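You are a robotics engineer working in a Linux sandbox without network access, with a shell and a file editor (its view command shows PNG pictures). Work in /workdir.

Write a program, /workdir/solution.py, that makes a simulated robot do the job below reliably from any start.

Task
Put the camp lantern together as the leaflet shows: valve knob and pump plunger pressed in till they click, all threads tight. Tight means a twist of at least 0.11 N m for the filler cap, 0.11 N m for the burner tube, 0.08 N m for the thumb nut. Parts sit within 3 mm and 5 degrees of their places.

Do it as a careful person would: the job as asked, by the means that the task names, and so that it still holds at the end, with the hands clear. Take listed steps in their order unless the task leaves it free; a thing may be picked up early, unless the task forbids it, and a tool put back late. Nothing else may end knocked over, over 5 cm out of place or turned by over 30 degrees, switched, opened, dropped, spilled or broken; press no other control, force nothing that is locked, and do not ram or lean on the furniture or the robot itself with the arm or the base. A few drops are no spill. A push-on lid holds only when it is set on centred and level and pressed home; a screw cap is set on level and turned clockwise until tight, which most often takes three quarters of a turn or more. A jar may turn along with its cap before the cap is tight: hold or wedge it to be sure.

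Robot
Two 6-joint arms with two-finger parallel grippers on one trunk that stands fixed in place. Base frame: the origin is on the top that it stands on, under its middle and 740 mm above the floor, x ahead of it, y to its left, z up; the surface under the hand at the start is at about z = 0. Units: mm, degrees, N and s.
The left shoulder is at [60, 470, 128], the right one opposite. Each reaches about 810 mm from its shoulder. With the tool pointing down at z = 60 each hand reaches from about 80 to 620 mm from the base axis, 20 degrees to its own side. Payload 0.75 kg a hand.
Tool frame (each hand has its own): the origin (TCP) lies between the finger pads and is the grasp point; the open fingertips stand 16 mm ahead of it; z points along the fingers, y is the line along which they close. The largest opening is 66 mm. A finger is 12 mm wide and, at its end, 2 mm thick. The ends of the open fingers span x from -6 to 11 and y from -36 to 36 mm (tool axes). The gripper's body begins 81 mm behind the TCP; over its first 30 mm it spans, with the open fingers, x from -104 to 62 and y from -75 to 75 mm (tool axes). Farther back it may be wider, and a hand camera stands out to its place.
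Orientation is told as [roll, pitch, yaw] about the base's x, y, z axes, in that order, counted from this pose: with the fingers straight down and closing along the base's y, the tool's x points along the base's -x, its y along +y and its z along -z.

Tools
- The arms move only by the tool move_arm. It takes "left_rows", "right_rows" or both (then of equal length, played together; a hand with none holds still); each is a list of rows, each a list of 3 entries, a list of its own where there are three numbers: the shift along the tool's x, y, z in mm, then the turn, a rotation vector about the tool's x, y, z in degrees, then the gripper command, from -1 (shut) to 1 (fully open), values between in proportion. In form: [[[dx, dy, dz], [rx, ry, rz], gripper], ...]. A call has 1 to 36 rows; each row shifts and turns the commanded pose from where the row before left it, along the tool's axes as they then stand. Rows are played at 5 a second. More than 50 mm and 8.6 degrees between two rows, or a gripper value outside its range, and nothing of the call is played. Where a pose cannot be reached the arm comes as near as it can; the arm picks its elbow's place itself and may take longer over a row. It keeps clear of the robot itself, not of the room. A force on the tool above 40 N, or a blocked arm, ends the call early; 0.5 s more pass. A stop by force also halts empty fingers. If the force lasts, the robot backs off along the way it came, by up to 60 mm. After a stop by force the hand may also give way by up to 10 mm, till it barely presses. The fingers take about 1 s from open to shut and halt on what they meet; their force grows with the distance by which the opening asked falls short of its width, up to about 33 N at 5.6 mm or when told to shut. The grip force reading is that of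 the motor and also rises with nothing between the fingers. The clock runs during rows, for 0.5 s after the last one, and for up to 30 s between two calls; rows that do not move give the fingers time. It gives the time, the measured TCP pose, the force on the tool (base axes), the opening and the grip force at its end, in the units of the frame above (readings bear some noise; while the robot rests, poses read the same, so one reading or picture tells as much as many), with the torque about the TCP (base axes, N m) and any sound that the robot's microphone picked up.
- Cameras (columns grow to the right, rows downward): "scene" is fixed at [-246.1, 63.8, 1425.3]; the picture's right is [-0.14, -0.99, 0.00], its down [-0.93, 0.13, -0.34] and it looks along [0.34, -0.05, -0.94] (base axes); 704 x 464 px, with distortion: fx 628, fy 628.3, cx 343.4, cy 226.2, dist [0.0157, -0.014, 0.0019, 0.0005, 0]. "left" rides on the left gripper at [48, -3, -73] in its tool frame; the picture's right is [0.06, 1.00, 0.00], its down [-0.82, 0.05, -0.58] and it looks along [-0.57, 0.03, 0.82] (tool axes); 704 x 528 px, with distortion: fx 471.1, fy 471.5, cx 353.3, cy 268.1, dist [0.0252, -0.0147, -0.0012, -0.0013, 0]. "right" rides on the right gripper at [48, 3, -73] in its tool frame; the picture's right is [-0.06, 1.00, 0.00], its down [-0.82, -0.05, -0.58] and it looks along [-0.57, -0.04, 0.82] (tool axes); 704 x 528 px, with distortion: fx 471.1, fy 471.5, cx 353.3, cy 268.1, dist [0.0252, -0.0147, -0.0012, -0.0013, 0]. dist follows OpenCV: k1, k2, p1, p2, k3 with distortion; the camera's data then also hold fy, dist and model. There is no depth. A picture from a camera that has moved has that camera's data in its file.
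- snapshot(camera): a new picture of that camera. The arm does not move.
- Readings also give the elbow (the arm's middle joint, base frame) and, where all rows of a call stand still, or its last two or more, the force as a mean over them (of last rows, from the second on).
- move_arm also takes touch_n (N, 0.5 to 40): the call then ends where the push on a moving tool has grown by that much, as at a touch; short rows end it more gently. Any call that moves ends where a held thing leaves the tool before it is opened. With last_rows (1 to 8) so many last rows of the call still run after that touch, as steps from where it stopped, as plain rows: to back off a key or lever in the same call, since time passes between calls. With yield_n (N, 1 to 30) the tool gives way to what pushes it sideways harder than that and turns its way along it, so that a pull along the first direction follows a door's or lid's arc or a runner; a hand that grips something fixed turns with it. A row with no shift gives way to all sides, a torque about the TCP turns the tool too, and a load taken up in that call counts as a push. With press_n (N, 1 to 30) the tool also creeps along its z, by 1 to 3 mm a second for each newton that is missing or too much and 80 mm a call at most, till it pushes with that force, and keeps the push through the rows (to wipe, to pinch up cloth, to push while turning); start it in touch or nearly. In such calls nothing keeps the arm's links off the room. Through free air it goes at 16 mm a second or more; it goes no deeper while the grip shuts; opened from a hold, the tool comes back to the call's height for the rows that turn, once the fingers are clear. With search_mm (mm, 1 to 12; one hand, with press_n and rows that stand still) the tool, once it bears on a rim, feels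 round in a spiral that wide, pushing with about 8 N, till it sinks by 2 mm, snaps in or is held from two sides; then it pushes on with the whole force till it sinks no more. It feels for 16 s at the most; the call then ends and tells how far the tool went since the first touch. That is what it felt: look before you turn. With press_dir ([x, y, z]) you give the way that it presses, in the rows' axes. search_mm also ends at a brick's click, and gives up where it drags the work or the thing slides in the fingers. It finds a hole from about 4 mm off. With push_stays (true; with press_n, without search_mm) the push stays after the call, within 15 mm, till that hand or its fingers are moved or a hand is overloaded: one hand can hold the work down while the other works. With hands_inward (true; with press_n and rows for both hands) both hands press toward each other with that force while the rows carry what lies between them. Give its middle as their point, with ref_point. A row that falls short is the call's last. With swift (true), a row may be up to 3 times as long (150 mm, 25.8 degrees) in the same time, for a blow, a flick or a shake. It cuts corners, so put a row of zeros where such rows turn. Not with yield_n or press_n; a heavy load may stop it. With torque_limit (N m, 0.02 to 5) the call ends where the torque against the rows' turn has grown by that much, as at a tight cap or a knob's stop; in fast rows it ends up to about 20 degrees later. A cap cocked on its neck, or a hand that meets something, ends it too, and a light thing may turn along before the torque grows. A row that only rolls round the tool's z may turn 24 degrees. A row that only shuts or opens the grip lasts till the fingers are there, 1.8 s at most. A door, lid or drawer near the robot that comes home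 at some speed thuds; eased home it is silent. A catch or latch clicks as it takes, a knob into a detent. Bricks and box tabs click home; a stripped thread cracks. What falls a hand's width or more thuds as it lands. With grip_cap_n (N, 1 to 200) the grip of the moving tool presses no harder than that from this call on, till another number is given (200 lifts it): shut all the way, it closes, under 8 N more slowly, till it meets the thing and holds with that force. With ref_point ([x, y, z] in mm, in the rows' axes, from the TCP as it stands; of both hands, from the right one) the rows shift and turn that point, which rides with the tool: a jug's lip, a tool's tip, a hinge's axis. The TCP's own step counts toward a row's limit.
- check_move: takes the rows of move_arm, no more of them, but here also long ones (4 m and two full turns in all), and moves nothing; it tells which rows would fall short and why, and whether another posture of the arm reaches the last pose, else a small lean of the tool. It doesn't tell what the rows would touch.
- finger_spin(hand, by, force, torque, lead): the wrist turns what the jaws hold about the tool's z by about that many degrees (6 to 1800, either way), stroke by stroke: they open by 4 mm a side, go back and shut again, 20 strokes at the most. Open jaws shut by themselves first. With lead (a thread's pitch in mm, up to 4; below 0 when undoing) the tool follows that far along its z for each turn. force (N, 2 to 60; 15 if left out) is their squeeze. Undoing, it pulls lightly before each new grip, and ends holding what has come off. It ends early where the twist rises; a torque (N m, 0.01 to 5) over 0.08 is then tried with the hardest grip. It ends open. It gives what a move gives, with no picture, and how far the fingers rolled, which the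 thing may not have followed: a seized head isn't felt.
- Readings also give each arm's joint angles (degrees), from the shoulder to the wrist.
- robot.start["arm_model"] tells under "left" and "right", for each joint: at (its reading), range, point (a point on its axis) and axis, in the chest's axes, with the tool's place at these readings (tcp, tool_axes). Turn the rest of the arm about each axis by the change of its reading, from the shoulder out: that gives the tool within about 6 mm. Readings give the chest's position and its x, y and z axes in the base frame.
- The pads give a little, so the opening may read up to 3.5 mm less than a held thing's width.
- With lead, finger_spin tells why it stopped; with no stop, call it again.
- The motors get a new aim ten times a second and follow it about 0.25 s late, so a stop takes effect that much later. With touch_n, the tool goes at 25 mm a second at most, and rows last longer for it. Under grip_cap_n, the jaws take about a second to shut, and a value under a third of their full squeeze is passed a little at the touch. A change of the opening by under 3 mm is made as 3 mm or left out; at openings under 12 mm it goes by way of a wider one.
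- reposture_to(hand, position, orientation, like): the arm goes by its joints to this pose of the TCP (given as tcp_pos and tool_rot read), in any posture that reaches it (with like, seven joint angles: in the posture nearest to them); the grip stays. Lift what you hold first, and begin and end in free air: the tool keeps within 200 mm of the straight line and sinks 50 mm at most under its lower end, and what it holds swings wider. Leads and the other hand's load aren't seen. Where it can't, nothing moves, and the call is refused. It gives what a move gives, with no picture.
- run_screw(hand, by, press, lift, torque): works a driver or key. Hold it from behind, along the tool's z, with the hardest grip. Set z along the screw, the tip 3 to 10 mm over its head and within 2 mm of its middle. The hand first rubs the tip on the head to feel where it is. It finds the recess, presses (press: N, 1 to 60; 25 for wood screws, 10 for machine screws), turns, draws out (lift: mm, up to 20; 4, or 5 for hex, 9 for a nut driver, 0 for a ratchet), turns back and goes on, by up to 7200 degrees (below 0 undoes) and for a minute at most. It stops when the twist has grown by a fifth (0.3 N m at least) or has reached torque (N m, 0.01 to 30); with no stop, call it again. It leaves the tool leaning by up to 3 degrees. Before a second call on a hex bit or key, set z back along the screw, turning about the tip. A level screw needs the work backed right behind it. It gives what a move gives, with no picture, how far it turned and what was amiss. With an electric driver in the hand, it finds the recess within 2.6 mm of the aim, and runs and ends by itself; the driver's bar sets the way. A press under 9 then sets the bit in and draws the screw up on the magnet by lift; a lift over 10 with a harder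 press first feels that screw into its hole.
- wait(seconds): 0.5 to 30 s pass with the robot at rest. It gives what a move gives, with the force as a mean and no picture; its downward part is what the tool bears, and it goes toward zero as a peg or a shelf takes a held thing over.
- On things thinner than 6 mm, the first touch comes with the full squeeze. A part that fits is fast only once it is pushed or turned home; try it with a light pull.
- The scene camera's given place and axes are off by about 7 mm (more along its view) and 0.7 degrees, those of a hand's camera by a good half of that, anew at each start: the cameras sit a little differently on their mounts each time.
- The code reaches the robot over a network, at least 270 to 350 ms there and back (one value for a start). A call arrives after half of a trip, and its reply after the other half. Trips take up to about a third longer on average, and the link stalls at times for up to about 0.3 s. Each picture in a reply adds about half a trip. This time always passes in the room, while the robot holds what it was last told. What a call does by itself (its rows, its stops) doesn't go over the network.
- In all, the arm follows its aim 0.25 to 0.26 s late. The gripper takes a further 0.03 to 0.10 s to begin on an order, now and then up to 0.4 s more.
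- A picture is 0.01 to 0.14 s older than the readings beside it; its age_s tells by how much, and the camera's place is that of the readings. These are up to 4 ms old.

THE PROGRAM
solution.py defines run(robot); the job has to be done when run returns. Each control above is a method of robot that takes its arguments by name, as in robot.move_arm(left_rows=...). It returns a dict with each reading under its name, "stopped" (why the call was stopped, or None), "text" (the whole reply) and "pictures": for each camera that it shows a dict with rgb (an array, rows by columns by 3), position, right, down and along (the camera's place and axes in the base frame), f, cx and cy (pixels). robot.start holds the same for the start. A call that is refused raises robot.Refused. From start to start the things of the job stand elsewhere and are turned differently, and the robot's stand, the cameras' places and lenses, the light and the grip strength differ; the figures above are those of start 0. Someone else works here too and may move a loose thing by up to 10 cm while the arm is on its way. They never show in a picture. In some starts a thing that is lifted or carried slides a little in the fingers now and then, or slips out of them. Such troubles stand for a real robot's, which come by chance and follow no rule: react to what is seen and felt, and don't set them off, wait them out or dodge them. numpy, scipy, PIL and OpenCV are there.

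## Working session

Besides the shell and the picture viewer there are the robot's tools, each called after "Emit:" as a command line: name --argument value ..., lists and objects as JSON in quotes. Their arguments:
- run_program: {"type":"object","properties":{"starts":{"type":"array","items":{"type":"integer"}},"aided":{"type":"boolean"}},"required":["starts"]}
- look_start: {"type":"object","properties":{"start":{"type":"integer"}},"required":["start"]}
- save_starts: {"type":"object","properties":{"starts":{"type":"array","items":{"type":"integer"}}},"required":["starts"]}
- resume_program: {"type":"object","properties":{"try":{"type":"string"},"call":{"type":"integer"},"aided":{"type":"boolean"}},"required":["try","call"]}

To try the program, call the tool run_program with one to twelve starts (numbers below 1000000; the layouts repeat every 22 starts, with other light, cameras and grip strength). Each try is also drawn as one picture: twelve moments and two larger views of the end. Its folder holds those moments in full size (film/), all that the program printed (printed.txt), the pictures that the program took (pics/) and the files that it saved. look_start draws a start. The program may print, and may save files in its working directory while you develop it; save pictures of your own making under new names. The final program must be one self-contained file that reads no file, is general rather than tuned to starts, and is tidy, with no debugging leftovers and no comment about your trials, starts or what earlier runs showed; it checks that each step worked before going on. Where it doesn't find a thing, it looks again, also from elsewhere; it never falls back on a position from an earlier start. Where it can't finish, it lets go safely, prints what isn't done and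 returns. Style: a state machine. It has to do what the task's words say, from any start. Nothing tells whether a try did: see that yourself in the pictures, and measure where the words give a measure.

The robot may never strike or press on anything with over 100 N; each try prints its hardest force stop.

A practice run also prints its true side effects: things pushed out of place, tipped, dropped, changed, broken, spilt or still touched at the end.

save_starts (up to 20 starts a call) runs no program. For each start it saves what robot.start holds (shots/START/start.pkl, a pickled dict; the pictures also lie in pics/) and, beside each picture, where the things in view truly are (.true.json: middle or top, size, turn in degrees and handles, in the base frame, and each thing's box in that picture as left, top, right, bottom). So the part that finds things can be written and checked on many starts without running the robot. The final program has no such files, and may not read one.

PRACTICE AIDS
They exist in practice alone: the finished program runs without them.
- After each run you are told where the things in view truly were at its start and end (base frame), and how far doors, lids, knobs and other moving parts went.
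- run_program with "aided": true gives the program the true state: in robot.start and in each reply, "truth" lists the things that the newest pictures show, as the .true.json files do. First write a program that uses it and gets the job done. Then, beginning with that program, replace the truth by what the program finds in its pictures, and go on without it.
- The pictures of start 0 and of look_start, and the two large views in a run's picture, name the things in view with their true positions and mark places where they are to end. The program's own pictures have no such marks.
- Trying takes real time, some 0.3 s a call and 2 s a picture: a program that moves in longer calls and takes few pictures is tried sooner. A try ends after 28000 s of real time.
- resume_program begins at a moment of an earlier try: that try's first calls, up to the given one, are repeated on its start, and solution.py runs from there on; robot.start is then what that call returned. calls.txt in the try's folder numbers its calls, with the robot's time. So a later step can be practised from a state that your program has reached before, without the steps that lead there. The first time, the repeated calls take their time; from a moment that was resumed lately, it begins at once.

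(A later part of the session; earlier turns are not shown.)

```bash
cd /workdir; cat src/70_arm.py src/80_plan.py
```

```text
# -------------------------------------------------------------------------- arms

class Trouble(Exception):
    """Something did not go as planned; the job lets go safely, looks again and retries."""


class Arm:
    """Moves one arm to true poses and takes its pictures."""

    OPEN = 66.0
    # How far a joint's command has to lead its reading before friction lets it move down or up.
    SLACK = np.array([[-0.25, -2.1, -0.8, -0.25, -0.25, -0.3], [0.25, -0.25, 0.1, 0.25, 0.35, 0.3]])
    SHOULDER = np.eye(6)[1]
    RELUCTANCE = np.array([1.5, 5, 2, 1, 1, 0.2])      # fine moves spare the joints with much slack

    def __init__(self, robot, world, chain):
        self.robot, self.world, self.chain, self.side = robot, world, chain, chain.side
        self.world.joints[chain] = chain.solve(read_pose(robot.start, self.side))
        self.aim = self.joints + self.SLACK.mean(0)
        self.asked = self.world.openings[chain] = self.OPEN
        self.twist, self.drag, self.dice = 0.0, [0.05], np.random.default_rng(0)
        self.squeeze, self.other, self.heard, self.touching = 200, None, [], False
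        own = np.sign(chain.shoulder[1])
        self.park = chain.solve(hand_pose([250, own * 370, 290], yaw=-own * 30, pitch=-15))

    @property
    def joints(self):
        return self.world.joints[self.chain]

    @property
    def opening(self):
        return self.world.openings[self.chain]

    @property
    def lead(self):
        return self.aim - self.joints

    @property
    def tool(self):
        return self.world.where(self.chain)

    @property
    def held(self):
        return next(iter(self.world.riding_on(self.chain)), None)

    @property
    def clicked(self):
        return any(re.search("snap|click", sound) for sound in self.heard)

    @property
    def net_twist(self):
        """The twist about the tool's z beyond the wrist's own friction."""
        return self.twist - np.median(self.drag)

    def order(self, control, **arguments):
        """Call one of the robot's controls and take in its readings."""
        try:
            reply = getattr(self.robot, control)(**arguments)
        except self.robot.Refused as refusal:
            raise Trouble(f"the robot refused a call: {refusal}") from refusal
        self.world.joints = {chain: chain.solve(read_pose(reply, chain.side), stretch=True)
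                             for chain in self.world.slots}
        self.world.openings = {chain: reply[chain.side + "_gripper_width"] for chain in self.world.slots}
        self.twist = read_pose(reply, self.side)[:3, 2] @ -np.array(reply[self.side + "_ft_torque"])
        self.heard += re.findall(r"heard: (.*)", reply["text"])
        if "commanded pose is now the measured one" in reply["text"]:
            self.aim = self.joints
        return reply

    def play(self, steps, **options):
        """Play rows that are given as steps along the tool's axes, with the present grip."""
        grip = float(np.clip(self.asked / 33 - 1, -1, 1))
        rows = [[step[:3].tolist(), step[3:].tolist(), grip] for step in steps]
        return self.order("move_arm", **{self.side + "_rows": rows}, grip_cap_n=self.squeeze, **options)

    def rest(self, rows, **options):
        return self.play([np.zeros(6)] * rows, **options)

    def command(self, aims, rest=0):
        """Take the motors' command through some joint angles."""
        for first in range(0, len(aims), 32):
            before, some = self.joints, aims[first:first + 32]
            poses = [self.chain.links(aim)[0] for aim in [self.aim, *some]]
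            steps = [step_of(inverse(a) @ b) for a, b in zip(poses, poses[1:])]
            self.aim = some[-1]
            reply = self.play(steps + [np.zeros(6)] * rest * (first + 32 >= len(aims)))
            if reply["stopped"] or abs(self.lead).max() > 7:
                self.aim, self.touching = self.joints + np.clip(self.lead, *self.SLACK), False
                raise Trouble(f"the {self.side} arm fell short: {reply['stopped'] or 'out of reach'}")
            if not self.touching:
                # The command cannot be read, but a joint that has just moved far trails it by a known lead.
                moved, last = self.joints - before, some[-1] - some[-min(4, len(some))]
                sliding = (abs(moved) > 2) & (moved * last > 0) & (abs(last) > 0.5)
                self.aim = self.joints + np.where(sliding, np.where(moved > 0, self.SLACK[1], self.SLACK[0]),
                                                  np.clip(self.lead, *self.SLACK))

    def follow(self, waypoints, speed=1.0, rest=0):
        """Go through joint waypoints, easing in and out, and ahead of friction."""
        corners = np.array([self.joints, *waypoints])
        marks = np.linspace(0, len(waypoints), 8 * len(waypoints) + 1)
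        fine = along(np.arange(len(corners)), corners, marks)
        poses = [self.chain.links(joints)[0] for joints in fine]
        steps = np.array([step_of(inverse(a) @ b) for a, b in zip(poses, poses[1:])])
        effort = np.r_[0, np.cumsum(np.maximum(norm(steps[:, :3], axis=1) / 36,
                                               norm(steps[:, 3:], axis=1) / 7) + 1e-6)] / speed
        pace = [min(1, 0.35 * k, 0.35 * (count + 1 - k))
                for count in [int(np.ceil(effort[-1])) + 2] for k in range(1, count + 1)]
        path = along(effort, fine, np.cumsum(pace) / sum(pace) * effort[-1])
        aims, lead = [], self.lead
        for change, joints in zip(np.diff([self.joints, *path], axis=0), path):
            lead = np.clip(lead + np.clip(4 * np.ptp(self.SLACK, axis=0) * change, -0.8, 0.8), *self.SLACK)
            aims.append(joints + lead)
        self.command(aims, rest)
        self.world.drift(self.chain)

    def joints_for(self, tool):
        joints = self.chain.joints_for(tool, margin=1.5)
        if joints is None:
            raise Trouble(f"the {self.side} arm cannot reach a pose")
        return joints

    def slide(self, tool, speed=0.5, rest=1):
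        """Move the tool along a straight line."""
        start = self.tool
        step = step_of(inverse(start) @ tool)
        count = 1 + int(norm(step[:3]) / 15)
        self.follow([self.joints_for(start @ motion(step * k / count)) for k in range(1, count + 1)],
                    speed, rest)

    def point_slopes(self, point):
        """How a point that rides with the tool moves and turns with each joint."""
        return adjoint(pose(-point)) @ self.chain.tool_slopes(self.joints)[:, 6:12]

    def settle(self, tool, point=(0, 0, 0), within=0.8, tries=8):
        """Nudge the joints through their slack till a point of the tool is in place."""
        weights = np.array([2, 2, 0.7, 2, 2, 0.7]) * ([1, 1, 0, 1, 1, 1] if self.touching else 1)
        for _ in range(tries):
            here = carry(self.tool, point)
            miss = np.r_[carry(tool, point) - here, step_of(tool @ inverse(self.tool))[3:]]
            if (norm(miss[:2]) < within and abs(miss[2]) < 1 + 2 * within
                    and norm(miss[3:] * [1, 1, 0.5]) < 0.5 + within):
                return
            slopes = self.point_slopes(here) * weights[:, None]
            short = np.linalg.solve(slopes.T @ slopes + np.diag(self.RELUCTANCE ** 2), slopes.T @ (miss * weights))
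            slack = np.where(short > 0, self.SLACK[1], self.SLACK[0]) - self.lead
            step = 0.9 * short + 0.55 * slack * ramp(abs(short), 0.02, 0.14) * (not self.touching)
            self.command([self.aim + step / 2, self.aim + step])

    def over(self, tool, height):
        """The pose from which the shoulder alone sinks by some height to a given pose."""
        reach = norm((tool[:3, 3] - self.chain.shoulder)[:2])
        return self.chain.tool(self.joints_for(tool) - self.SHOULDER * height / reach / RAD)

    def sink(self, tool, point=(0, 0, 0)):
        """Lower a point of the tool to its place, or till it bears on something.

        The shoulder takes it down in steps that keep the push small, and the wrist steers.
        """
        stalls = 0
        if not self.touching:
            self.command([self.aim + self.SHOULDER * max(0, self.SLACK[1, 1] - self.lead[1] - 0.2)])
            self.touching, stalls = True, -3
        while stalls < 3:
            here = carry(self.tool, point)
            miss = carry(tool, point) - here
            if miss[2] > -0.7:
                return
            slopes = self.point_slopes(here)
            step = self.SHOULDER * -2.2 / slopes[2, 1]
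            wrist = slopes[:2, 3:5]
            step[3:5] = np.linalg.solve(wrist.T @ wrist + np.eye(2), wrist.T @ (0.6 * miss[:2]))
            self.command([self.aim + step / 2, self.aim + step])
            stalls = stalls + 1 if here[2] - carry(self.tool, point)[2] < 0.7 else 0
            log("      sink", carry(self.tool, point) - carry(tool, point), stalls)

    def route(self, goal, room):
        """Joint waypoints to a goal: raised at the shoulder to stay clear, or else by some detour."""
        @functools.cache
        def stretch(a, b):
            count = 2 + int(abs(np.subtract(b, a) * [1, 1, 1, 0.5, 0.5, 0.3]).max() / 2)
            return min(room.clearance(self.chain, self.chain.tool(joints), self.opening, self.held)
                       for joints in np.linspace(a, b, count))

        def clearance(*corners):
            return min(stretch(tuple(a), tuple(b)) for a, b in zip(corners, corners[1:]))

        def raised(joints, by):
            return np.clip(joints - self.SHOULDER * by, self.chain.low + 6, self.chain.high - 6)

        def escape(joints):
            """The clearest of some ways up from a posture that begin with a step aside."""
            steps = self.dice.normal(0, [3, 3, 5, 6, 8, 10], (40, 6))
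            ways = [[raised(joints + step, 3), raised(joints + step, 22)] for step in steps]
            return max(ways, key=lambda way: min(clearance(joints, *way), enough) + clearance(*way) / 4)

        def ways():
            for up, down in sorted(itertools.product((0, 5, 11, 19, 30), repeat=2), key=sum):
                yield [raised(self.joints, up), raised(goal, down), goal]
            for _ in range(2):
                outs = escape(self.joints), [raised(self.joints, 22)]
                yield from (out + into[::-1] + [goal] for into in ([raised(goal, 19)], escape(goal)) for out in outs)

        enough = min(22, 0.8 * clearance(self.joints, self.joints), 0.8 * clearance(goal, goal))
        best, waypoints = min(3, 2 * enough), None
        for way in ways():
            if clearance(self.joints, *way) > best:
                best, waypoints = clearance(self.joints, *way), way
            if waypoints and best >= min(enough, enough / 0.8 - 1):
                break
        if waypoints is None:
            raise Trouble(f"no clear way for the {self.side} arm")
        return waypoints

    def skin(self, tool=None, opening=None):
        """Points spread over the hand and the forearm, as they are or at another pose."""
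        tool = self.tool if tool is None else tool
        elbow, wrist = self.chain.forearm(tool)
        sleeve = [(FOREARM_RADIUS * np.cos(angle), FOREARM_RADIUS * np.sin(angle), along_it)
                  for angle in circle(FOREARM_RADIUS, 30) for along_it in np.linspace(0, self.chain.fore, 11)]
        return np.vstack([carry(tool, hand_skin(self.opening if opening is None else opening)),
                          carry(pose(elbow) @ swing(Z, wrist - elbow), sleeve)])

    def heading_to(self, spot):
        x, y, _ = spot - self.chain.shoulder
        return np.arctan2(y, x) / RAD

    def travel(self, goal, rest=1):
        if abs(goal - self.joints).max() > 2.5:
            room = Room(self.world, extra=self.other.skin())
            speed = 1.0 if self.held is None else 0.3 if self.held.name == "tank" else 0.7
            self.follow(self.route(goal, room), speed, rest)

    def withdraw(self, shift):
        """Move straight by a shift, or by as much of it as is in reach."""
        goals = (pose(shift * share) @ self.tool for share in (1, 0.75, 0.5, 0.25))
        goal = next((goal for goal in goals if self.chain.joints_for(goal, margin=2) is not None), None)
        if goal is not None:
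            self.slide(goal)

    def lift(self, height):
        """Rise straight, and once more where a load has kept the soft arm down."""
        goal = pose(Z * height) @ self.tool
        self.slide(goal, 0.4)
        for _ in range(2):
            if goal[2, 3] - self.tool[2, 3] > 6:
                self.slide(goal, 0.4)

    def set_fingers(self, opening, squeeze=200):
        self.asked, self.squeeze = opening, squeeze
        self.rest(3)

    def press(self, force, seconds=1.6, roll=0.0, **options):
        """Creep straight down till the push has grown to force, rolling the wrist meanwhile."""
        links, rows = self.chain.links, round(5 * seconds)
        lower = self.joints_for(pose(-Z * 5) @ self.tool) - self.joints
        down = Z if roll else unit((inverse(links(self.aim)[0]) @ links(self.aim + lower)[0])[:3, 3])
        self.aim, self.touching = None, True
        reply = self.play([np.r_[0, 0, 0, 0, 0, roll / rows]] * rows, press_n=force, press_dir=down.tolist(),
                          **options)
        if self.aim is None:
            self.aim = self.joints + self.SLACK.mean(0) + [0, 0.9, 0, 0, 0, 0] + lower * force / 3.5
        return reply

    def ease(self):
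        """Take back the push that stays after bearing on something."""
        if self.touching:
            self.command([self.joints + self.SLACK.mean(0)])
        self.touching = False

    def roll_to(self, angle):
        by = angle - self.joints[5]
        count = 1 + int(abs(by) / 22)
        self.command([self.aim + np.r_[np.zeros(5), by * k / count] for k in range(1, count + 1)])
        self.drag.append(abs(self.twist))

    def look(self):
        reply = self.robot.snapshot(camera=self.side)
        self.heard += re.findall(r"heard: (.*)", reply["text"])
        return View(reply["pictures"][self.side], self.chain, self.world.joints, self.world.openings)


def along(marks, rows, wanted):
    """Rows interpolated at other marks."""
    return np.array([np.interp(wanted, marks, column) for column in rows.T]).T


# ---------------------------------------------------------------------- planning

@dataclass
class Part:
    """How a part is handled. Places are told in the tank's frame."""
    name: str
    seat: tuple             # where its origin ends up
    gate: float             # the height of its origin where it starts to be a close fit
    grips: tuple            # (height, width, distance from the axis) of each place to hold it
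    side_grips: tuple = ()  # the same for taking it up when it lies
    squeeze: float = 200
    clicks: bool = False
    twist: float = 0.0      # N m to which its thread is tightened


TANK = Part("tank", (0, 0, 0), 0, ((94, 18, 0),))
LEAFLET = [
    Part("pump plunger", (*PUMP_HOLE, 15.5), 70, ((69, 22, 0),), ((32, 6, 0), (21, 6, 0), (6, 14, 0), (63, 22, 0)), clicks=True),
< truncated lines 305-369 >
...pe, spot, heading):
    return pose(spot) @ turn(Z * heading) @ on_its_side(shape)


def upturned_pose(shape, spot):
    return pose(spot + Z * shape.height) @ turn(X * 180)


def strain(joints):
    """How awkward a posture is."""
    return (max(0, 55 - joints[2]) / 12 + max(0, joints[4] - 108) / 8 + max(0, 40 - joints[4]) / 8
            + abs(joints[3]) / 60 + (joints[5] / 110) ** 2 + max(0, abs(joints[5]) - 140) / 8)


def holds(grips, leans, upright=0):
    """Holds at some grips with the tool leaning from the part's axis, the best first."""
    found = [Hold(pose((0, offset, height)) @ turn(Y * (180 + lean)) @ pose(-Z * ahead), width,
                  abs(abs(lean) - upright) / 8 + (ahead - 7) / 3 + rank / 2)
             for rank, (height, width, offset) in enumerate(grips) for lean in leans for ahead in (7, 11)
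             if not offset or (abs(lean) <= 30 and ahead == 7)]
    return sorted(found, key=lambda hold: hold.cost)


def cheapest(options):
    return min(filter(None, options), key=lambda option: option.cost, default=None)


class Planner:
    """Chooses arms, holds and resting places by reach and free space.

    With spare = 1 it leaves room for what will turn out differently; with 0 it takes what works.
    """

    LEANS = (0, -15, 15, -30, 30, -45, 45)
    SIDE_LEANS = [sign * lean for lean in (90, 105, 75, 120, 60, 135, 180) for sign in (-1, 1)]

    def __init__(self, world, arms, spare):
        self.world, self.arms, self.spare = world, arms, spare
        self.tank = world["tank"]
        self.chance, self.dice = 0, np.random.default_rng(0)    # varies a choice that keeps failing

    def lantern(self):
        return [self.tank] + self.world.riding_on(self.tank)

    def stack_top(self, but):
        return max((self.world.middle(body)[2] + body.shape.height / 2 for body in self.lantern() if body is not but),
                   default=0)

    def clear_height(self, part):
        """The height of a part's origin at which it is clear of the lantern."""
        return 7 + (part.gate if any(part.seat[:2]) else self.stack_top(self.world[part.name]))

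    def seat(self, part, height=None):
        x, y, z = part.seat
        return self.world.where(self.tank) @ pose((x, y, z if height is None else height))

    def stance(self, arm, body, frame, hold, room, rise=30, back=55, near=None):
        """The best spin of a hold about a part's axis, or None where none is in reach and clear."""
        own = carry(inverse(hold.frame), body.shape.hull)
        if hand_distance(own, hold.opening).min() < self.spare - 0.5:
            return None
        back = max(back, 24 - own[:, 2].min())
        tools, reachable = levelled(frame) @ SPINS @ hold.frame, []
        for tool in tools[(tools[:, 2, 2] < 0.2) & (abs(tools[:, 2, 1]) < 0.9)]:
            stance = Stance(tool, pose(Z * rise) @ tool, tool @ pose(-Z * back), 0)
            postures = list(itertools.takewhile(lambda joints: joints is not None, (
                arm.chain.joints_for(each, 2 + 2 * self.spare) for each in (stance.raised, stance.backed, tool))))
            if len(postures) == 3 and np.ptp(postures, axis=0).max() < 60:
                stance.cost = max(map(strain, postures)) + 4 * abs(tool[2, 1]) + 2 * (1 + tool[2, 2])
                stance.cost += 0 if near is None else angle_between(tool[:3, 1], near[:3, 1]) / 10
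                stance.cost += 1.5 * self.chance * self.dice.random()
                reachable.append(stance)
        best = None
        for stance in sorted(reachable, key=lambda each: each.cost):
            if best and stance.cost > best.cost:
                break
            gaps = list(itertools.takewhile(lambda gap: gap > 2 * self.spare - 1.5, (
                room.clearance(arm.chain, tool, hold.opening) for tool in (
                    stance.tool, stance.tool @ pose(-Z * 12), stance.tool @ pose(-Z * 30), stance.backed,
                    pose(Z * rise / 2) @ stance.tool, stance.raised))))
            if len(gaps) == 6:
                stance.cost += (8 - min(gaps[0], 8)) / 6 + (14 - min(gaps[1:] + [14])) / 4
                best = cheapest([best, stance])
        return best

    def release_height(self, part, hold):
        """Parts are held down to their seat, but no finger fits between guard and globe."""
        if part.name != "globe guard":
            return part.seat[2]
        fingertips = carry(hold.frame, hand_corners(hold.opening)[:8])[:, 2].min()
        return self.world.middle(self.world["lantern globe"])[2] + 52.5 - fingertips

    def seating(self, arm, part, hold, room=None):
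        body, seat = self.world[part.name], self.seat(part, self.release_height(part, hold))
        top, tool = self.clear_height(part), seat @ hold.frame
        room = room or Room(self.world, close_to=self.lantern(), without=[body])
        return self.stance(arm, body, seat, hold, room, top - seat[2, 3],
                           max(55 if part.clicks else 26, (top + 15 - tool[2, 3]) * min(1, 1 + 4 * (-tool[2, 2] - 1))))

    def seatings(self, part):
        """The legs that would seat a part if it could be taken that way, the best first."""
        room = Room(self.world, close_to=self.lantern(), without=[self.world[part.name]])
        return sorted((Leg(part, arm, hold, 1.5 * hold.cost + stance.cost)
                       for hold in holds(part.grips, (0,) if part.twist or part.clicks else self.LEANS)
                       for arm in self.arms for stance in [self.seating(arm, part, hold, room)] if stance),
                      key=lambda leg: leg.cost)

    def direct(self, body, frame, seatings, room):
        """The best leg that takes a part from a pose to its seat, or None."""
        best = None
        for leg in seatings:
            if best is None or leg.cost < best.cost:
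                taking = self.stance(leg.arm, body, frame, leg.hold, room)
                best = cheapest([best, taking and replace(leg, cost=leg.cost + taking.cost)])
        return best

    def takings(self, part, room, frame=None):
        """The ways to take a part from where it is, or from another pose, the best first."""
        body = self.world[part.name]
        frame = self.world.where(body) if frame is None else frame
        some_holds = (holds(part.side_grips, self.SIDE_LEANS, 90) if tilt_of(frame) > 50 else
                      holds(part.grips, self.LEANS))
        return sorted((Leg(part, arm, hold, hold.cost + stance.cost) for hold in some_holds for arm in self.arms
                       for stance in [self.stance(arm, body, frame, hold, room)] if stance),
                      key=lambda leg: leg.cost)

    def shifting(self, body, takings, rest, room):
        """The best of some takings that can also leave the part at a rest, or None."""
        best = None
        for leg in takings:
            if best is None or leg.cost < best.cost:
                leaving = self.stance(leg.arm, body, rest, leg.hold, room)
                best = cheapest([best, leaving and replace(leg, cost=leg.cost + leaving.cost, rest=rest)])
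        return best

    def rests(self, body, size, cost_of, count, room):
        """Free, flat spots for something of a size, the cheapest by cost_of(spots, free) first."""
        spots = grid(230, 5) + (290, 20)
        free = cKDTree(room.cloud[:, :2]).query(spots)[0] - size
        level = np.min([abs(shape.rim_distance(carry(back, np.c_[spots, 0 * free])))
                        for back, shape in room.boards], axis=0)
        usable = (free > 10) & (level > size + 4) & (norm(spots, axis=1) > 195 + size / 3)
        costs = cost_of(spots, free) + spots @ self.dice.normal(0, 0.25 * self.chance, 2)
        spots, found = spots[usable][np.argsort(costs[usable])], []
        while len(spots) and len(found) < count:
            found.append(np.r_[spots[0], room.floor(spots[:1])])
            spots = spots[norm(spots - spots[0], axis=1) > 35]
        return found

    def for_both(self, spots, free):
        right, left = (norm(spots - arm.chain.shoulder[:2], axis=1) for arm in self.arms)
        return np.maximum(right, 490) + np.maximum(left, 520) - np.minimum(free, 60)

    def for_right(self, spots, free):
        return np.maximum(norm(spots - self.arms[0].chain.shoulder[:2], axis=1), 400) - np.minimum(free, 110)

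    def meeting(self, body, giving, taking):
        """The giver's and the taker's stances for a hand-over in the air, or None."""
        room, best = Room(self.world, without=[body]), None
        side = np.sign(taking.arm.chain.shoulder[1])
        for spot, tilt, heading in itertools.product(((300, 0, 250), (280, -side * 50, 280), (270, side * 40, 290)),
                                                     (40, 20, 60, 80), (115, 90, 140)):
            frame = pose(spot) @ turn(Z * side * heading) @ turn(Y * tilt) @ pose(-body.shape.middle)
            giver = self.stance(giving.arm, body, frame, giving.hold, room, 0)
            if giver and (best is None or giver.cost < best.cost):
                hand = giving.arm.skin(giver.tool, giving.hold.width)
                taker = self.stance(taking.arm, body, frame, taking.hold,
                                    Room(self.world, without=[body], extra=hand), 0)
                if taker and (best is None or giver.cost + taker.cost < best.cost):
                    best = Stance(giver.tool, None, giver.backed, giver.cost + taker.cost)
            if best and best.cost < 9:
                break
        return best

    def next_leg(self, part, without=()):
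        """The first leg of the easiest way to get a part to its seat, or None."""
        body, seatings = self.world[part.name], self.seatings(part)
        room = Room(self.world, self.lantern() if body.parent is self.tank else (), [body, *without])
        way = self.from_lying if tilt_of(self.world.where(body)) > 50 else self.from_standing
        return way(part, body, seatings, room)

    def clearing(self, part, others):
        """A leg that sets aside one of some loose parts that block a part, or None."""
        world, spot = self.world, self.world.middle(self.world[part.name])
        near = sorted((other for other in others if world[other.name].known),
                      key=lambda other: norm(world.middle(world[other.name])[:2] - spot[:2])
                      - world[other.name].shape.bound)[:3]
        for blockers in [[other] for other in near] + [near[:2], near]:
            if blockers and self.next_leg(part, [world[other.name] for other in blockers]):
                for other in blockers:
                    leg = self.setting_aside(other, self.takings(other, Room(world, without=[world[other.name]])))
                    if leg:
                        return leg
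        return None

    def setting_aside(self, part, takings):
        """The best of some takings that leaves a part on a roomy spot, the same way up if it can."""
        body = self.world[part.name]
        frame, room = self.world.where(body), Room(self.world, without=[body])

        def cost_of(spots, free):
            away = norm(spots - frame[:2, 3], axis=1)
            return (np.maximum(norm(spots - takings[0].arm.chain.shoulder[:2], axis=1), 470)
                    - np.minimum(free, 80) + 0.15 * away - 0.6 * np.minimum(away, 100))

        for tilt in sorted((0, 90, 180), key=lambda tilt: abs(tilt - tilt_of(frame))) if takings else ():
            for spot in self.rests(body, body.shape.bound if tilt == 90 else body.shape.radius, cost_of, 6, room):
                rests = ([lying_pose(body.shape, spot, heading) for heading in (90, 0, 180, 270)] if tilt == 90 else
                         [upturned_pose(body.shape, spot) if tilt else pose(spot)])
                leg = cheapest(self.shifting(body, takings, rest, room) for rest in rests)
                if leg:
                    return leg
        return None

    def from_standing(self, part, body, seatings, room):
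        best, takings = self.direct(body, self.world.where(body), seatings, room), None
        for count, spot in enumerate(spot for cost_of in (self.for_both, self.for_right)
                                     for spot in self.rests(body, body.shape.radius, cost_of, 12, room)):
            if best and best.cost < 10 + count:
                break
            takings = takings or self.takings(part, room)
            second = self.direct(body, pose(spot), seatings, room)
            first = second and self.shifting(body, takings, pose(spot), room)
            if first:
                first.cost += 5 + second.cost
                best = cheapest([best, first])
        return best

    def handing(self, body, takings, seatings):
        """The best of some takings after which the other hand can take the part over and seat it, or None."""
        best = None
        for arm in self.arms:
            onward = cheapest(leg for leg in seatings if leg.arm is not arm)
            for leg in [leg for leg in takings if onward and leg.arm is arm][:5]:
                if best is None or leg.cost + onward.cost + 6 < best.cost:
                    meeting = self.meeting(body, leg, onward)
                    best = cheapest([best, meeting and replace(leg, cost=leg.cost + onward.cost + meeting.cost,
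                                                               onward=onward)])
        return best

    def from_lying(self, part, body, seatings, room):
        takings = self.takings(part, room)
        best = self.handing(body, takings, seatings)
        for count, spot in enumerate(self.rests(body, body.shape.bound, self.for_both, 6, room)):
            if best and best.cost < 20 + 2 * count:
                break
            for rest in (lying_pose(body.shape, spot, heading) for heading in (90, 0, 180, 270)):
                first = self.shifting(body, takings, rest, room)
                second = first and self.handing(body, self.takings(part, room, rest), seatings)
                best = cheapest([best, second and replace(first, cost=first.cost + second.cost + 3)])
        return best

    def station(self):
        """The leg that brings the tank within the right arm's reach, or None if it is there."""
        shoulder, frame = self.arms[0].chain.shoulder[:2], self.world.where(self.tank)
        reach = norm(frame[:2, 3] - shoulder)
        if reach < 468:
            return None
        room = Room(self.world, without=[self.tank])
        takings = self.takings(TANK, room)

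        def cost_of(spots, free):
            return (2 * np.maximum(norm(spots - shoulder, axis=1), 440) - np.minimum(free, 40)
                    + 0.8 * norm(spots - frame[:2, 3], axis=1))

        for spot in self.rests(self.tank, self.tank.shape.radius, cost_of, 5, room):
            leg = self.shifting(self.tank, takings, pose(spot, frame[:3, :3]), room)
            if leg and norm(spot[:2] - shoulder) < reach - 10:
                return leg
        return None
```

```bash
cd /workdir; cat src/90_job.py
```

```text
# ----------------------------------------------------------------------- the job

class Job:
    """The state machine. Each state is a method that returns the next state."""

    MOST_TROUBLES, MOST_PLANS = 7, 20       # for one part
    MOST_TURN = 4400                        # degrees, for one thread
    SURE = 1.8                              # threads are tightened to this many times their twist

    def __init__(self, robot):
        chains = [Chain(robot.start, side) for side in ("right", "left")]
        self.world = World(chains)
        self.arms = right, left = [Arm(robot, self.world, chain) for chain in chains]
        right.other, left.other = left, right
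        self.planner, self.fitter = (Planner(self.world, self.arms, spare) for spare in (1, 0))
        self.eyes = Eyes(self.world, self.arms)
        self.tank = self.world["tank"]
        self.todo = [TANK] + LEAFLET
        self.begin_part()

    def begin_part(self):
        self.leg = self.stance = None
        self.watchers = []
        self.troubles = self.plans = self.turned = 0
        self.fast = False       # the part has clicked, or its thread is tight

    @property
    def part(self):
        return self.leg.part if self.leg else self.todo[0]

    @property
    def body(self):
        return self.world[self.part.name]

    @property
    def arm(self):
        return self.leg.arm

    def run(self, state):
        while state:
            try:
                state = state()
            except Trouble as trouble:
                print(f"{self.todo[0].name if self.todo else 'at the end'}: {trouble}")
                self.troubles += 1
                state = self.recover if self.troubles <= self.MOST_TROUBLES else self.give_up

    # States: getting a part.

    def survey(self):
        self.eyes.survey()
        return self.plan

    def plan(self):
        """Find what is missing and choose the next carry."""
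        if not self.todo:
            return self.inspect
        if not self.tank.known:
            return self.survey
        self.plans += 1
        if self.plans > self.MOST_PLANS:
            return self.give_up
        self.planner.chance = self.fitter.chance = np.clip(self.troubles - 1, 0, 3)
        part, needed = self.todo[0], [self.tank, self.world[self.todo[0].name]]
        for body in self.world.bodies.values():
            if body in self.eyes.lost or (body in needed and not body.known):
                if not self.eyes.find(body, everywhere=body in needed) and body in needed:
                    self.eyes.lost.add(body)
                    raise Trouble(f"the {body.name} is not to be seen")
        if self.leg and self.arm.held:
            return self.unload if self.troubles % 2 == 0 and self.part is not TANK else self.deliver
        if part is TANK:
            self.leg = self.planner.station()
            return self.approach if self.leg else self.advance
        self.leg = next(filter(None, (planner.next_leg(part) or planner.clearing(part, self.todo[1:])
                                      for planner in (self.planner, self.fitter))), None)
        if self.leg is None:
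            self.eyes.lost.add(self.body)
            raise Trouble("no hand can take it where it lies")
        log("leg", self.part.name, self.arm.side, self.leg.cost, step_of(self.leg.hold.frame), "rest" if self.leg.rest is None else self.leg.rest[:3, 3], bool(self.leg.onward))
        return self.approach

    def approach(self):
        """Hover over the part and make sure of where it is."""
        arm, body = self.arm, self.body
        before = self.world.middle(body)
        arm.other.travel(arm.other.park, rest=0)
        arm.asked, self.watchers = arm.OPEN, [arm]
        arm.travel(arm.joints_for(self.stance_at(arm, self.world.where(body), self.leg.hold).backed))
        if not self.eyes.confirm(arm, body) or self.eyes.lost or norm(self.world.middle(body) - before) > 12:
            return self.plan
        return self.push_home if self.part.clicks and self.entered() else self.pick

    def pick(self):
        arm, body = self.arm, self.body
        entered, mounted = self.entered(), body.parent is self.tank
        self.grasp(arm, self.leg.hold)
        if entered and self.part.twist:
            return self.tighten
        arm.lift(max(10, self.planner.clear_height(self.part) - self.height()) if mounted else 30)
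        return self.deliver

    def deliver(self):
        self.arm.other.travel(self.arm.other.park, rest=0)
        self.check_hold(self.arm)
        if self.leg.onward:
            return self.hand_over
        return self.carry if self.leg.rest is None else self.set_down

    def hand_over(self):
        giver, taker, body, onward = self.arm, self.arm.other, self.body, self.leg.onward
        meeting = self.fitter.meeting(body, replace(self.leg, hold=self.present_hold()), onward)
        if meeting is None:
            return self.unload
        giver.travel(giver.joints_for(meeting.tool))
        self.check_hold(giver)
        taker.asked = taker.OPEN
        taker.travel(taker.joints_for(self.stance_at(taker, self.world.where(body), onward.hold).backed))
        if not self.eyes.confirm(taker, body):
            raise Trouble("the other hand does not see it")
        self.grasp(taker, onward.hold)
        opening, self.leg = self.leg.hold.opening, onward
        giver.set_fingers(min(opening + 8, giver.OPEN))
        giver.slide(giver.tool @ pose(-Z * 60))
        giver.set_fingers(giver.OPEN)
        return self.deliver

    def unload(self):
        """Choose a rest for a part that is of no use as it is held."""
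        self.leg = self.fitter.setting_aside(
            self.part, [Leg(self.part, self.arm, self.present_hold(), 0)]) or self.leg
        if self.leg.rest is None:
            raise Trouble("there is no place to put it down")
        return self.set_down

    def set_down(self):
        arm, body, rest = self.arm, self.body, self.leg.rest
        self.stance = self.stance_at(arm, rest, self.present_hold(), arm.tool if body is self.tank else None)
        frame = self.stance.tool @ body.local
        arm.travel(arm.joints_for(self.stance.raised))
        self.check_hold(arm)
        tool = frame @ inverse(body.local)
        arm.slide(pose(Z * 9) @ tool, 0.3)
        arm.settle(pose(Z * 6) @ tool, within=2)
        arm.sink(pose(-Z * 5) @ tool)
        log("set down", step_of(inverse(frame) @ self.world.where(body)))
        self.release(None, frame, (2, 2, 0.05, 0.02, 0.02, 2))
        self.eyes.confirm(arm, body)
        return self.plan

    # States: fitting a part.

    def carry(self):
        """Bring the part over its place, and the free hand to where it can watch."""
        arm, part = self.arm, self.part
        self.stance = self.fitter.seating(arm, part, self.present_hold())
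        if self.stance is None:
            return self.unload
        arm.travel(arm.joints_for(self.stance.raised))
        swept = np.vstack([arm.skin(tool @ turn(Z * roll), arm.OPEN)
                           for tool in (self.stance.tool, self.stance.raised, self.stance.backed)
                           for roll in (range(0, 360, 30) if part.twist else (0,))])
        merit = self.eyes.witness_merit(arm, self.tool_for(self.spin(), part.gate + 4) @ self.body.local)
        posted = self.eyes.post(arm.other, self.planner.seat(part, part.gate - 20)[:3, 3], swept, merit)
        self.watchers = [arm, arm.other] if posted else [arm]
        return self.insert

    def insert(self):
        """Line the part up with its place and lower it past the rim; where it bears, lift it and try again."""
        arm, part, spin = self.arm, self.part, self.spin()
        end = self.planner.release_height(part, self.present_hold())
        mouth = max(part.gate, end)
        arm.heard = []
        self.watch(shifted=1.5, slid=1)
        if self.height() > mouth + 14:
            self.align(spin, self.height() - 4, 1.6)
            arm.slide(self.tool_for(spin, mouth + 8))
        for attempt in range(5):
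            self.align(spin, mouth, 0.7)
            if end > part.gate:
                self.sink_to(spin, end)
                return self.leave
            if self.enter(spin, feel=attempt >= 2):
                break
            arm.ease()
            arm.lift(mouth + 6 - self.height())
            self.watch(shifted=0.7, slid=1.5)
            if self.offset()[3] > 10:
                return self.unload
        else:
            raise Trouble("it does not go on")
        if self.height() > end + 12 and not part.twist:
            arm.slide(self.tool_for(spin, end + 5), 0.2)
        self.sink_to(spin, end - 3)
        log("inserted", self.offset(), truth(part.name), truth("tank"))
        return self.tighten if part.twist else self.leave

    def leave(self):
        self.release(self.tank, self.world.where(self.body), (1.5, 1.5, 1.5, 2, 2, 2))
        return self.push_home if self.part.clicks else self.check

    def push_home(self):
        """Press on the part's top with the shut fingertips till it clicks."""
        arm, body = self.arm, self.body
        if not self.eyes.at_lantern(self.watchers, body, (0.3, 0.3, 1, 0.5, 0.5, 0), 2) or not self.entered():
            return self.check
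        top = carry(self.world.where(body), Z * body.shape.height)
        tool = pose(top + Z * 20, (swing(arm.tool[:3, 2], -Z) @ arm.tool)[:3, :3])
        if not arm.clicked:
            arm.slide(pose(Z * 6) @ tool)
            arm.set_fingers(0, 10)
            arm.settle(tool, within=1.2)
            for force in (10, 20, 30):
                arm.press(force, 2.4)
                log(force, arm.tool[:3, 3] - top, arm.heard)
                if arm.clicked:
                    break
            arm.press(1, 2)
            arm.ease()
            arm.withdraw(Z * (tool[2, 3] + 20 - arm.tool[2, 3]))
            arm.set_fingers(arm.OPEN)
        self.fast = arm.clicked
        return self.check

    def tighten(self):
        """Turn the part by one stroke of the wrist."""
        arm = self.arm
        if self.turned > self.MOST_TURN:
            self.turned = 1
            raise Trouble("its thread does not get tight")
        if arm.joints[5] > 100:
            self.regrip()
        before = arm.joints[5]
        reply = arm.press(3, 0.2 + (150 - before) / 75, 150 - before, torque_limit=0.1)
        self.turned += max(arm.joints[5] - before, 30)
        log("stroke", self.turned, bool(reply["stopped"]), arm.twist, np.median(arm.drag), arm.heard)
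        return self.snug if reply["stopped"] or arm.net_twist > 0.05 else self.tighten

    def snug(self):
        """Go on in small steps and measure the twist; the fingers slip before the thread suffers."""
        arm, twists = self.arm, []
        while len(twists) < 14:
            if arm.joints[5] > 150:
                self.regrip()
            arm.press(3, 0.2, 10)
            twists.append(arm.net_twist)
            if len(twists) > 2 and (max(twists[-3:]) < 0.06 or sorted(twists)[-2] > self.SURE * self.part.twist):
                break
        self.turned += 10 * len(twists)
        log("snug", twists, arm.heard)
        self.fast = sorted(twists)[-2] > self.part.twist and max(twists[-3:]) > 0.06
        return self.leave if self.fast else self.tighten

    def check(self):
        """See that the part sits in its place, and has clicked or is tight."""
        world, body, part = self.world, self.body, self.part
        left_at = world.where(body)
        world.put(body, self.planner.seat(part), (0.3, 0.3, 0, 0.3, 0.3, 0), self.tank)
        play = 1.5 if part.name in ("lantern globe", "globe guard") else 0.2
        if not self.eyes.at_lantern(self.watchers, body, (play, play, 2, 1, 1, 0), 3):
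            world.put(body, left_at, np.zeros(6), self.tank)
            if not self.eyes.at_lantern(self.watchers, body, (2, 2, 3, 3, 3, 0), 3):
                world.put(body, left_at, np.zeros(6))
                self.eyes.lost.add(body)
                raise Trouble("it is not on the lantern")
        log("checked", self.offset(), truth(body.name), truth("tank"))
        if not self.seated(part):
            raise Trouble("it does not sit in its place")
        if (part.clicks or part.twist) and not self.fast:
            raise Trouble("it has not clicked" if part.clicks else "it is not tight")
        return self.advance

    def advance(self):
        self.todo.pop(0)
        self.begin_part()
        return self.plan

    # States: trouble, and the end.

    def recover(self):
        """Bring the hands clear, and see what they still hold."""
        for arm in self.arms:
            arm.ease()
        for arm in sorted(self.arms, key=lambda arm: arm.held is not None):
            if arm.held and self.turned and self.entered():
                self.world.put(self.body, self.world.where(self.body), (2, 2, 2, 2, 2, 0), self.tank)
            elif arm.held:
                arm.rest(5)
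                if arm.opening < max(1, self.leg.hold.width - 5) or not self.eyes.in_hand(arm):
                    self.eyes.write_off(arm.held)
            if arm.held:
                if self.part is TANK:
                    arm.withdraw(Z * 20)
                elif norm(self.offset()[:2]) < 30 and self.height() < self.planner.clear_height(self.part):
                    arm.withdraw(Z * (self.planner.clear_height(self.part) - self.height()))
            elif arm.asked < arm.OPEN:
                arm.set_fingers(min(max(arm.opening + 10, arm.asked), arm.OPEN))
                arm.withdraw(-55 * arm.tool[:3, 2])
                arm.set_fingers(arm.OPEN)
        return self.plan

    def give_up(self):
        """Put down what is held, bring the hands clear and say what is left."""
        self.fitter.chance = 3
        steps = [self.recover, lambda: self.leg and self.arm.held and self.unload()()] * 3
        for step in steps + [functools.partial(arm.travel, arm.park) for arm in self.arms]:
            try:
                step()
            except Trouble as trouble:
                print(f"while letting go: {trouble}")
        if self.todo:
            print("Not done:", ", ".join(part.name for part in self.todo if part is not TANK))

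    def inspect(self):
        """Look the finished lantern over from both sides."""
        for arm in self.arms:
            arm.travel(arm.park, rest=0)
        views = [arm.look() for arm in self.arms
                 if self.eyes.post(arm, self.world.middle(self.tank) + Z * 70, arm.other.skin())]
        self.eyes.track(views, {self.tank: (2, 2, 0, 0, 0, 2)}, self.planner.lantern())
        amiss = [part.name for part in LEAFLET for score, seen in [self.world.score(views, self.world[part.name])]
                 if seen > 0.6 and score < 0.15]
        log("inspect", [(part.name[-5:], self.world.score(views, self.world[part.name])) for part in LEAFLET])
        print("Not in its place any more: " + ", ".join(amiss) if amiss else "The lantern is put together.")
        return self.finish

    def finish(self):
        for arm in self.arms:
            arm.travel(arm.park)

    # Holding and letting go.

    def stance_at(self, arm, frame, hold, near=None):
        body = self.body
        room = Room(self.world, self.planner.lantern() if body.parent is self.tank else (), [body], arm.other.skin())
        rise = 0 if body.parent is arm.other.chain else 30
        for planner in (self.planner, self.fitter):
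            stance = planner.stance(arm, body, frame, hold, room, rise, near=near)
            if stance:
                return stance
        raise Trouble("the hand has no room there")

    def grasp(self, arm, hold):
        body = self.body
        self.stance = self.stance_at(arm, self.world.where(body), hold, arm.tool)
        own = inverse(self.world.where(body)) @ self.stance.tool
        arm.asked = hold.opening
        arm.slide(self.stance.tool @ pose(-Z * 26), 0.8, rest=2)
        if not self.eyes.confirm(arm, body, 0.4):
            raise Trouble("it is gone from under the hand")
        tool = self.world.where(body) @ own
        arm.settle(tool @ pose(-Z * 22), within=1.2)
        arm.slide(tool @ pose(-Z * 2), 0.3)
        arm.settle(tool, within=0.8)
        arm.set_fingers(0, self.part.squeeze)
        log("gripped", arm.opening, step_of(inverse(tool) @ arm.tool))
        if not max(0.8, hold.width - 4.5) < arm.opening < hold.width + 3:
            if not body.held:
                self.eyes.lost.add(body)
            raise Trouble("the fingers did not close on it")
        self.world.put(body, self.world.where(body), (1, 1, 1, 2, 2, 2), arm.chain)

    def check_hold(self, arm):
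        if not self.eyes.in_hand(arm):
            raise Trouble("it is not in the fingers as it should be")

    def present_hold(self):
        return Hold(inverse(self.body.local), self.leg.hold.width)

    def regrip(self):
        """Open the fingers, roll the wrist back and take hold of a threaded part anew."""
        arm, body, hold = self.arm, self.body, self.leg.hold
        arm.ease()
        self.world.put(body, self.planner.seat(self.part, self.part.seat[2] + 2), (0.3, 0.3, 0, 0.3, 0.3, 0), self.tank)
        arm.set_fingers(hold.width + 8)
        arm.roll_to(-150)
        if not self.eyes.at_lantern(self.watchers, body, (0, 0, 2, 0.5, 0.5, 0), 2):
            self.eyes.write_off(body)
            raise Trouble("it has not taken on its thread")
        log("regrip", self.offset(), truth(body.name), truth("tank"))
        level = (swing(arm.tool[:3, 2], -Z) @ arm.tool)[:3, :3]
        arm.settle(pose(self.world.where(body)[:3, 3] + Z * hold.frame[2, 3], level), within=1.0)
        arm.set_fingers(0)
        self.world.put(body, self.world.where(body), (1, 1, 1, 1, 1, 1), arm.chain)

    def release(self, parent, frame, doubt):
        arm = self.arm
        arm.ease()
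        self.world.put(self.body, frame, doubt, parent)
        arm.set_fingers(self.leg.hold.opening)
        arm.withdraw(-norm(self.stance.backed[:3, 3] - self.stance.tool[:3, 3]) * arm.tool[:3, 2])
        arm.set_fingers(arm.OPEN)

    # Lining a part up with its seat.

    def offset(self, part=None):
        """A part's shift from its seat, and its tilt."""
        part = part or self.part
        frame = self.world.where(self.world[part.name])
        return np.r_[frame[:3, 3] - self.planner.seat(part)[:3, 3], tilt_of(frame)]

    def height(self):
        return self.part.seat[2] + self.offset()[2]

    def entered(self):
        offset = self.offset()
        return (self.part is not TANK and norm(offset[:2]) < 4 and offset[3] < 9
                and self.part.seat[2] - 5 < self.height() < self.part.gate - 2.5)

    def seated(self, part):
        offset = self.offset(part)
        return norm(offset[:2]) < 4 and abs(offset[2]) < 2.8 and offset[3] < 5

    def spin(self):
        """The upright pose, about its axis, in which the held part is to be seated."""
        return (self.stance.tool @ self.body.local)[:3, :3]

    def tool_for(self, spin, height):
        return pose(self.planner.seat(self.part, height)[:3, 3], spin) @ inverse(self.body.local)

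    def watch(self, shifted, slid, pushed=False):
        """Look at the held part, which may have shifted in the fingers, and at the lantern."""
        doubt = shifted * np.array((1, 1, 1, 2, 2, 2))
        if not self.eyes.at_lantern(self.watchers, self.body, doubt, slid, pushed):
            raise Trouble("it is not in the fingers as it should be")

    def align(self, spin, height, within):
        """Hold the part just over where it would be at some height."""
        for _ in range(3):
            tool = self.arm.over(self.tool_for(spin, height), 4)
            self.arm.settle(tool, self.body.local[:3, 3], 0.8 * within)
            self.watch(shifted=0.3, slid=0.3)
            tool = self.arm.over(self.tool_for(spin, height), 4)
            miss = (self.world.where(self.body) - tool @ self.body.local)[:2, 3]
            log("aligned", miss, self.offset(), truth(self.part.name))
            if norm(miss) < 1.3 * within:
                return

    def sink_to(self, spin, height):
        self.arm.sink(self.tool_for(spin, height), self.body.local[:3, 3])

    def enter(self, spin, feel):
        """Lower the part past the rim of its place; says whether it went."""
        arm, gate = self.arm, self.part.gate
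        self.sink_to(spin, gate - 5)
        log("lowered", self.offset())
        for _ in range(2):
            if self.height() > gate - 3:
                arm.settle(self.tool_for(spin, gate), self.body.local[:3, 3], 0.2, tries=1)
                log("nudged", self.offset())
        if self.height() > gate - 3 and feel:
            arm.press(6, 2, search_mm=3)
            log("searched", self.offset())
        self.watch(shifted=0.7, slid=1, pushed=True)
        log("entered", self.offset(), truth(self.part.name))
        return self.entered()


def run(robot):
    job = Job(robot)
    job.run(job.survey)
```

```bash
cd /workdir; sed -n 15,85p src/80_plan.py; cat src/60_room.py
```

```text
TANK = Part("tank", (0, 0, 0), 0, ((94, 18, 0),))
LEAFLET = [
    Part("pump plunger", (*PUMP_HOLE, 15.5), 70, ((69, 22, 0),), ((32, 6, 0), (21, 6, 0), (6, 14, 0), (63, 22, 0)), clicks=True),
    Part("valve knob", (*VALVE_STEM, 70), 84, ((13, 26, 0),), ((9, 26, 0),), clicks=True),
    Part("filler cap", (*FILLER_NECK, 70.5), 83, ((13, 30, 0),), ((8, 30, 0),), twist=0.11),
    Part("steel collar", (0, 0, 70), 77, ((34, 56, 0),), ((18, 56, 0),), squeeze=15),
    Part("burner pan", (0, 0, 112), 140, ((13.5, 28, 0),)),
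    Part("burner tube", (0, 0, 126), 140, ((72, 14, 0),), ((10, 24, 0), (38, 14, 0)), twist=0.11),
    Part("mesh mantle", (0, 0, 146), 212, ((34, 34, 0),), ((15, 34, 0), (22, 34, 0)), squeeze=6),
    Part("lantern globe", (0, 0, 116), 121, ((93, 3, 42.5), (93, 3, -42.5))),
    Part("globe guard", (0, 0, 116), 124, ((95, 3.3, 49.3), (95, 3.3, -49.3))),
    Part("lantern hood", (0, 0, 216), 256, ((22, 52, 0),)),
    Part("thumb nut", (0, 0, 241), 256, ((12, 24, 0),), ((8, 24, 0),), twist=0.08),
]
SPINS = np.array([turn(Z * spin) for spin in range(0, 360, 15)])


@dataclass
class Hold:
    """A way to hold a part: the tool's pose in the part's frame."""
    frame: np.ndarray
    width: float
    cost: float = 0.0

    @property
    def opening(self):
        return min(max(self.width + 12, 20), Arm.OPEN)


@dataclass
class Stance:
    """A tool pose at which a part is taken or left, with the ways in and out of it."""
    tool: np.ndarray
    raised: np.ndarray
    backed: np.ndarray
    cost: float


@dataclass
class Leg:
    """One carry: to the part's seat, to a rest, or to the other hand."""
    part: Part
    arm: Arm
    hold: Hold
    cost: float
    rest: np.ndarray = None
    onward: "Leg" = None


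def tilt_of(frame):
    return angle_between(frame[:3, 2], Z)


def levelled(frame):
    """The same pose of a round part, spun about its axis till its y is level."""
    return frame @ turn(Z * np.arctan2(frame[2, 1], frame[2, 0]) / RAD)


@functools.cache
def on_its_side(shape):
    """A shape lying at the origin, tipped so that it rests on both of its ends."""
    def lifted(tilt):
        frame = turn(Y * tilt) @ pose(-shape.middle)
        return pose(-Z * carry(frame, shape.hull)[:, 2].min()) @ frame
    return min(map(lifted, range(80, 101)), key=lambda frame: carry(frame, shape.middle)[2])


def lying_pose(shape, spot, heading):
    return pose(spot) @ turn(Z * heading) @ on_its_side(shape)

# -------------------------------------------------------------------- free space

# The hand behind its fingers, as boxes (low corner, high corner) in the tool's frame.
HAND_BOXES = np.array([[(-30, -76, -112), (30, 76, -77)],        # rail
                       [(-42, -42, -235), (42, 42, -100)],       # motor and wrist
                       [(-120, -38, -160), (-30, 38, -102)],     # large camera
                       [(30, -16, -106), (62, 16, -72)]])        # small camera
FOREARM_RADIUS = 42.0
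HAND_CORNERS = np.array([corner for box in HAND_BOXES for corner in itertools.product(*box.T)], float)


def hand_distance(points, opening):
    """A lower bound on the distance from the hand, for points told in the tool's frame."""
    x, y, z = np.ascontiguousarray(points.T)
    outward, behind = abs(y) - opening / 2, 16 - z
    gaps = np.maximum.reduce([-outward, -behind, behind - 100, outward - np.minimum(3 + 0.32 * behind, 21),
                              abs(x - 1) - np.minimum(7 + 0.27 * behind, 27)])
    for middle, half in zip(HAND_BOXES.mean(1), np.ptp(HAND_BOXES, axis=1) / 2):
        gaps = np.minimum(gaps, np.maximum.reduce([abs(at - m) - h for at, m, h in zip((x, y, z), middle, half)]))
    return gaps


def hand_corners(opening):
    fingers = [(x, sign * (opening / 2 + y), z) for sign in (-1, 1)
               for x, y, z in ((-6, 1, 16), (9, 1, 16), (-26, 21, -50), (26, 21, -50))]
    return np.vstack([fingers, HAND_CORNERS])


def hand_skin(opening):
    """Points spread over the hand, in the tool's frame."""
    fingers = [(1 + x * min(7 + 0.27 * back, 27), sign * (opening / 2 + y * min(3 + 0.32 * back, 21)), 16 - back)
               for back in range(0, 95, 5) for x in (-1, 0, 1) for y in (0, 1) for sign in (-1, 1)]
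    boxes = [list(itertools.product(*(np.linspace(a, b, 2 + int((b - a) / 25)) for a, b in box.T)))
             for box in HAND_BOXES]
    return np.vstack([fingers, *boxes])


@dataclass
class Hand:
    """A hand as something that blocks the other hand's view."""
    opening: float

    def hides(self, eye, points):
        rays = points[:, None] + unit(eye - points)[:, None] * np.geomspace(1, 200, 28)[:, None]
        return (hand_distance(rays.reshape(-1, 3), self.opening).reshape(len(points), 28) < 0.5).any(1)


class Room:
    """What a hand has to keep clear of, as the world model has it now."""

    AMPLE = 25.0

    def __init__(self, world, close_to=(), without=(), extra=np.zeros((0, 3))):
        standing = [body for body in world.known() if not body.held and body not in without]
        clouds = [np.c_[carry(world.where(body), body.shape.hull),
                        np.full(len(body.shape.hull), 0 if body in close_to else 3)]
                  for body in standing if not body.shape.flat]
        extra = np.vstack([extra, world.pegs])
        cloud = np.vstack([np.c_[extra, np.full(len(extra), 2)], *clouds])
        cloud = cloud[np.argsort(cloud[:, 2])]
        self.cloud, self.heights, self.margins = cloud[:, :3].copy(), cloud[:, 2].copy(), cloud[:, 3]
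        self.boards = [(inverse(world.where(body)), body.shape) for body in standing if body.shape.flat]
        self.tank = world.middle(world["tank"])[:2] if world["tank"] in standing else np.full(2, np.inf)
        self.posts = np.array([(0, 0)] + [chain.shoulder[:2] for chain in world.slots])
        # The leaflet leans back from behind the green board and the parts that lie round it.
        behind = [world.middle(body)[0] + (170 if body.shape.flat else 18)
                  for body in world.known() if not body.held and world.middle(body)[1] > -60]
        self.leaflet_foot = max(behind + [450])

    def floor(self, spots):
        """The height of what a thing would stand on at each of some spots."""
        return np.max([70.0 * (norm(spots - self.tank, axis=1) < 69)] + [
            shape.height * (shape.rim_distance(carry(back, np.c_[spots, np.zeros(len(spots))])) < 0)
            for back, shape in self.boards], axis=0)

    def furniture_distance(self, points):
        x, y, z = points.T
        leaflet = np.max([(self.leaflet_foot - x) * 0.94 + z * 0.34, -130 - y, z - 290], axis=0)
        posts = norm(points[:, None, :2] - self.posts, axis=2) - (100, 75, 75)
        boards = [shape.distance(carry(back, points)).min() for back, shape in self.boards
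                  if z.min() < shape.height + self.AMPLE]
        return min(z.min(), leaflet.min(), posts.min(), y.min() + 610, self.AMPLE, *boards)

    def forearm_distance(self, elbow, wrist):
        lowest = min(elbow[2], wrist[2]) - FOREARM_RADIUS - self.AMPLE
        points, bone = self.cloud[np.searchsorted(self.heights, lowest):] - elbow, wrist - elbow
        shares = np.clip(points @ bone / (bone @ bone), 0, 1)
        return norm(points - shares[:, None] * bone, axis=1).min(initial=np.inf) - FOREARM_RADIUS

    def clearance(self, chain, tool, opening, held=None):
        """How far an arm with its hand at a pose, and what it holds, is from touching anything."""
        corners = hand_corners(opening)
        if held is not None:
            corners = np.vstack([corners, carry(held.local, thinned(held.shape.hull, 80))])
        corners = carry(tool, corners)
        low, high = corners.min(0) - self.AMPLE, corners.max(0) + self.AMPLE
        first = np.searchsorted(self.heights, low[2])
        x, y, _ = self.cloud[first:].T
        near = first + np.flatnonzero((x > low[0]) & (x < high[0]) & (y > low[1]) & (y < high[1]))
        gap = min(self.furniture_distance(corners), self.forearm_distance(*chain.forearm(tool)))
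        if len(near):
            points = carry(inverse(tool), self.cloud[near])
            gap = min(gap, (hand_distance(points, opening) - self.margins[near]).min())
            if held is not None:
                gap = min(gap, held.shape.outer_distance(carry(inverse(held.local), points)).min())
        return gap
```

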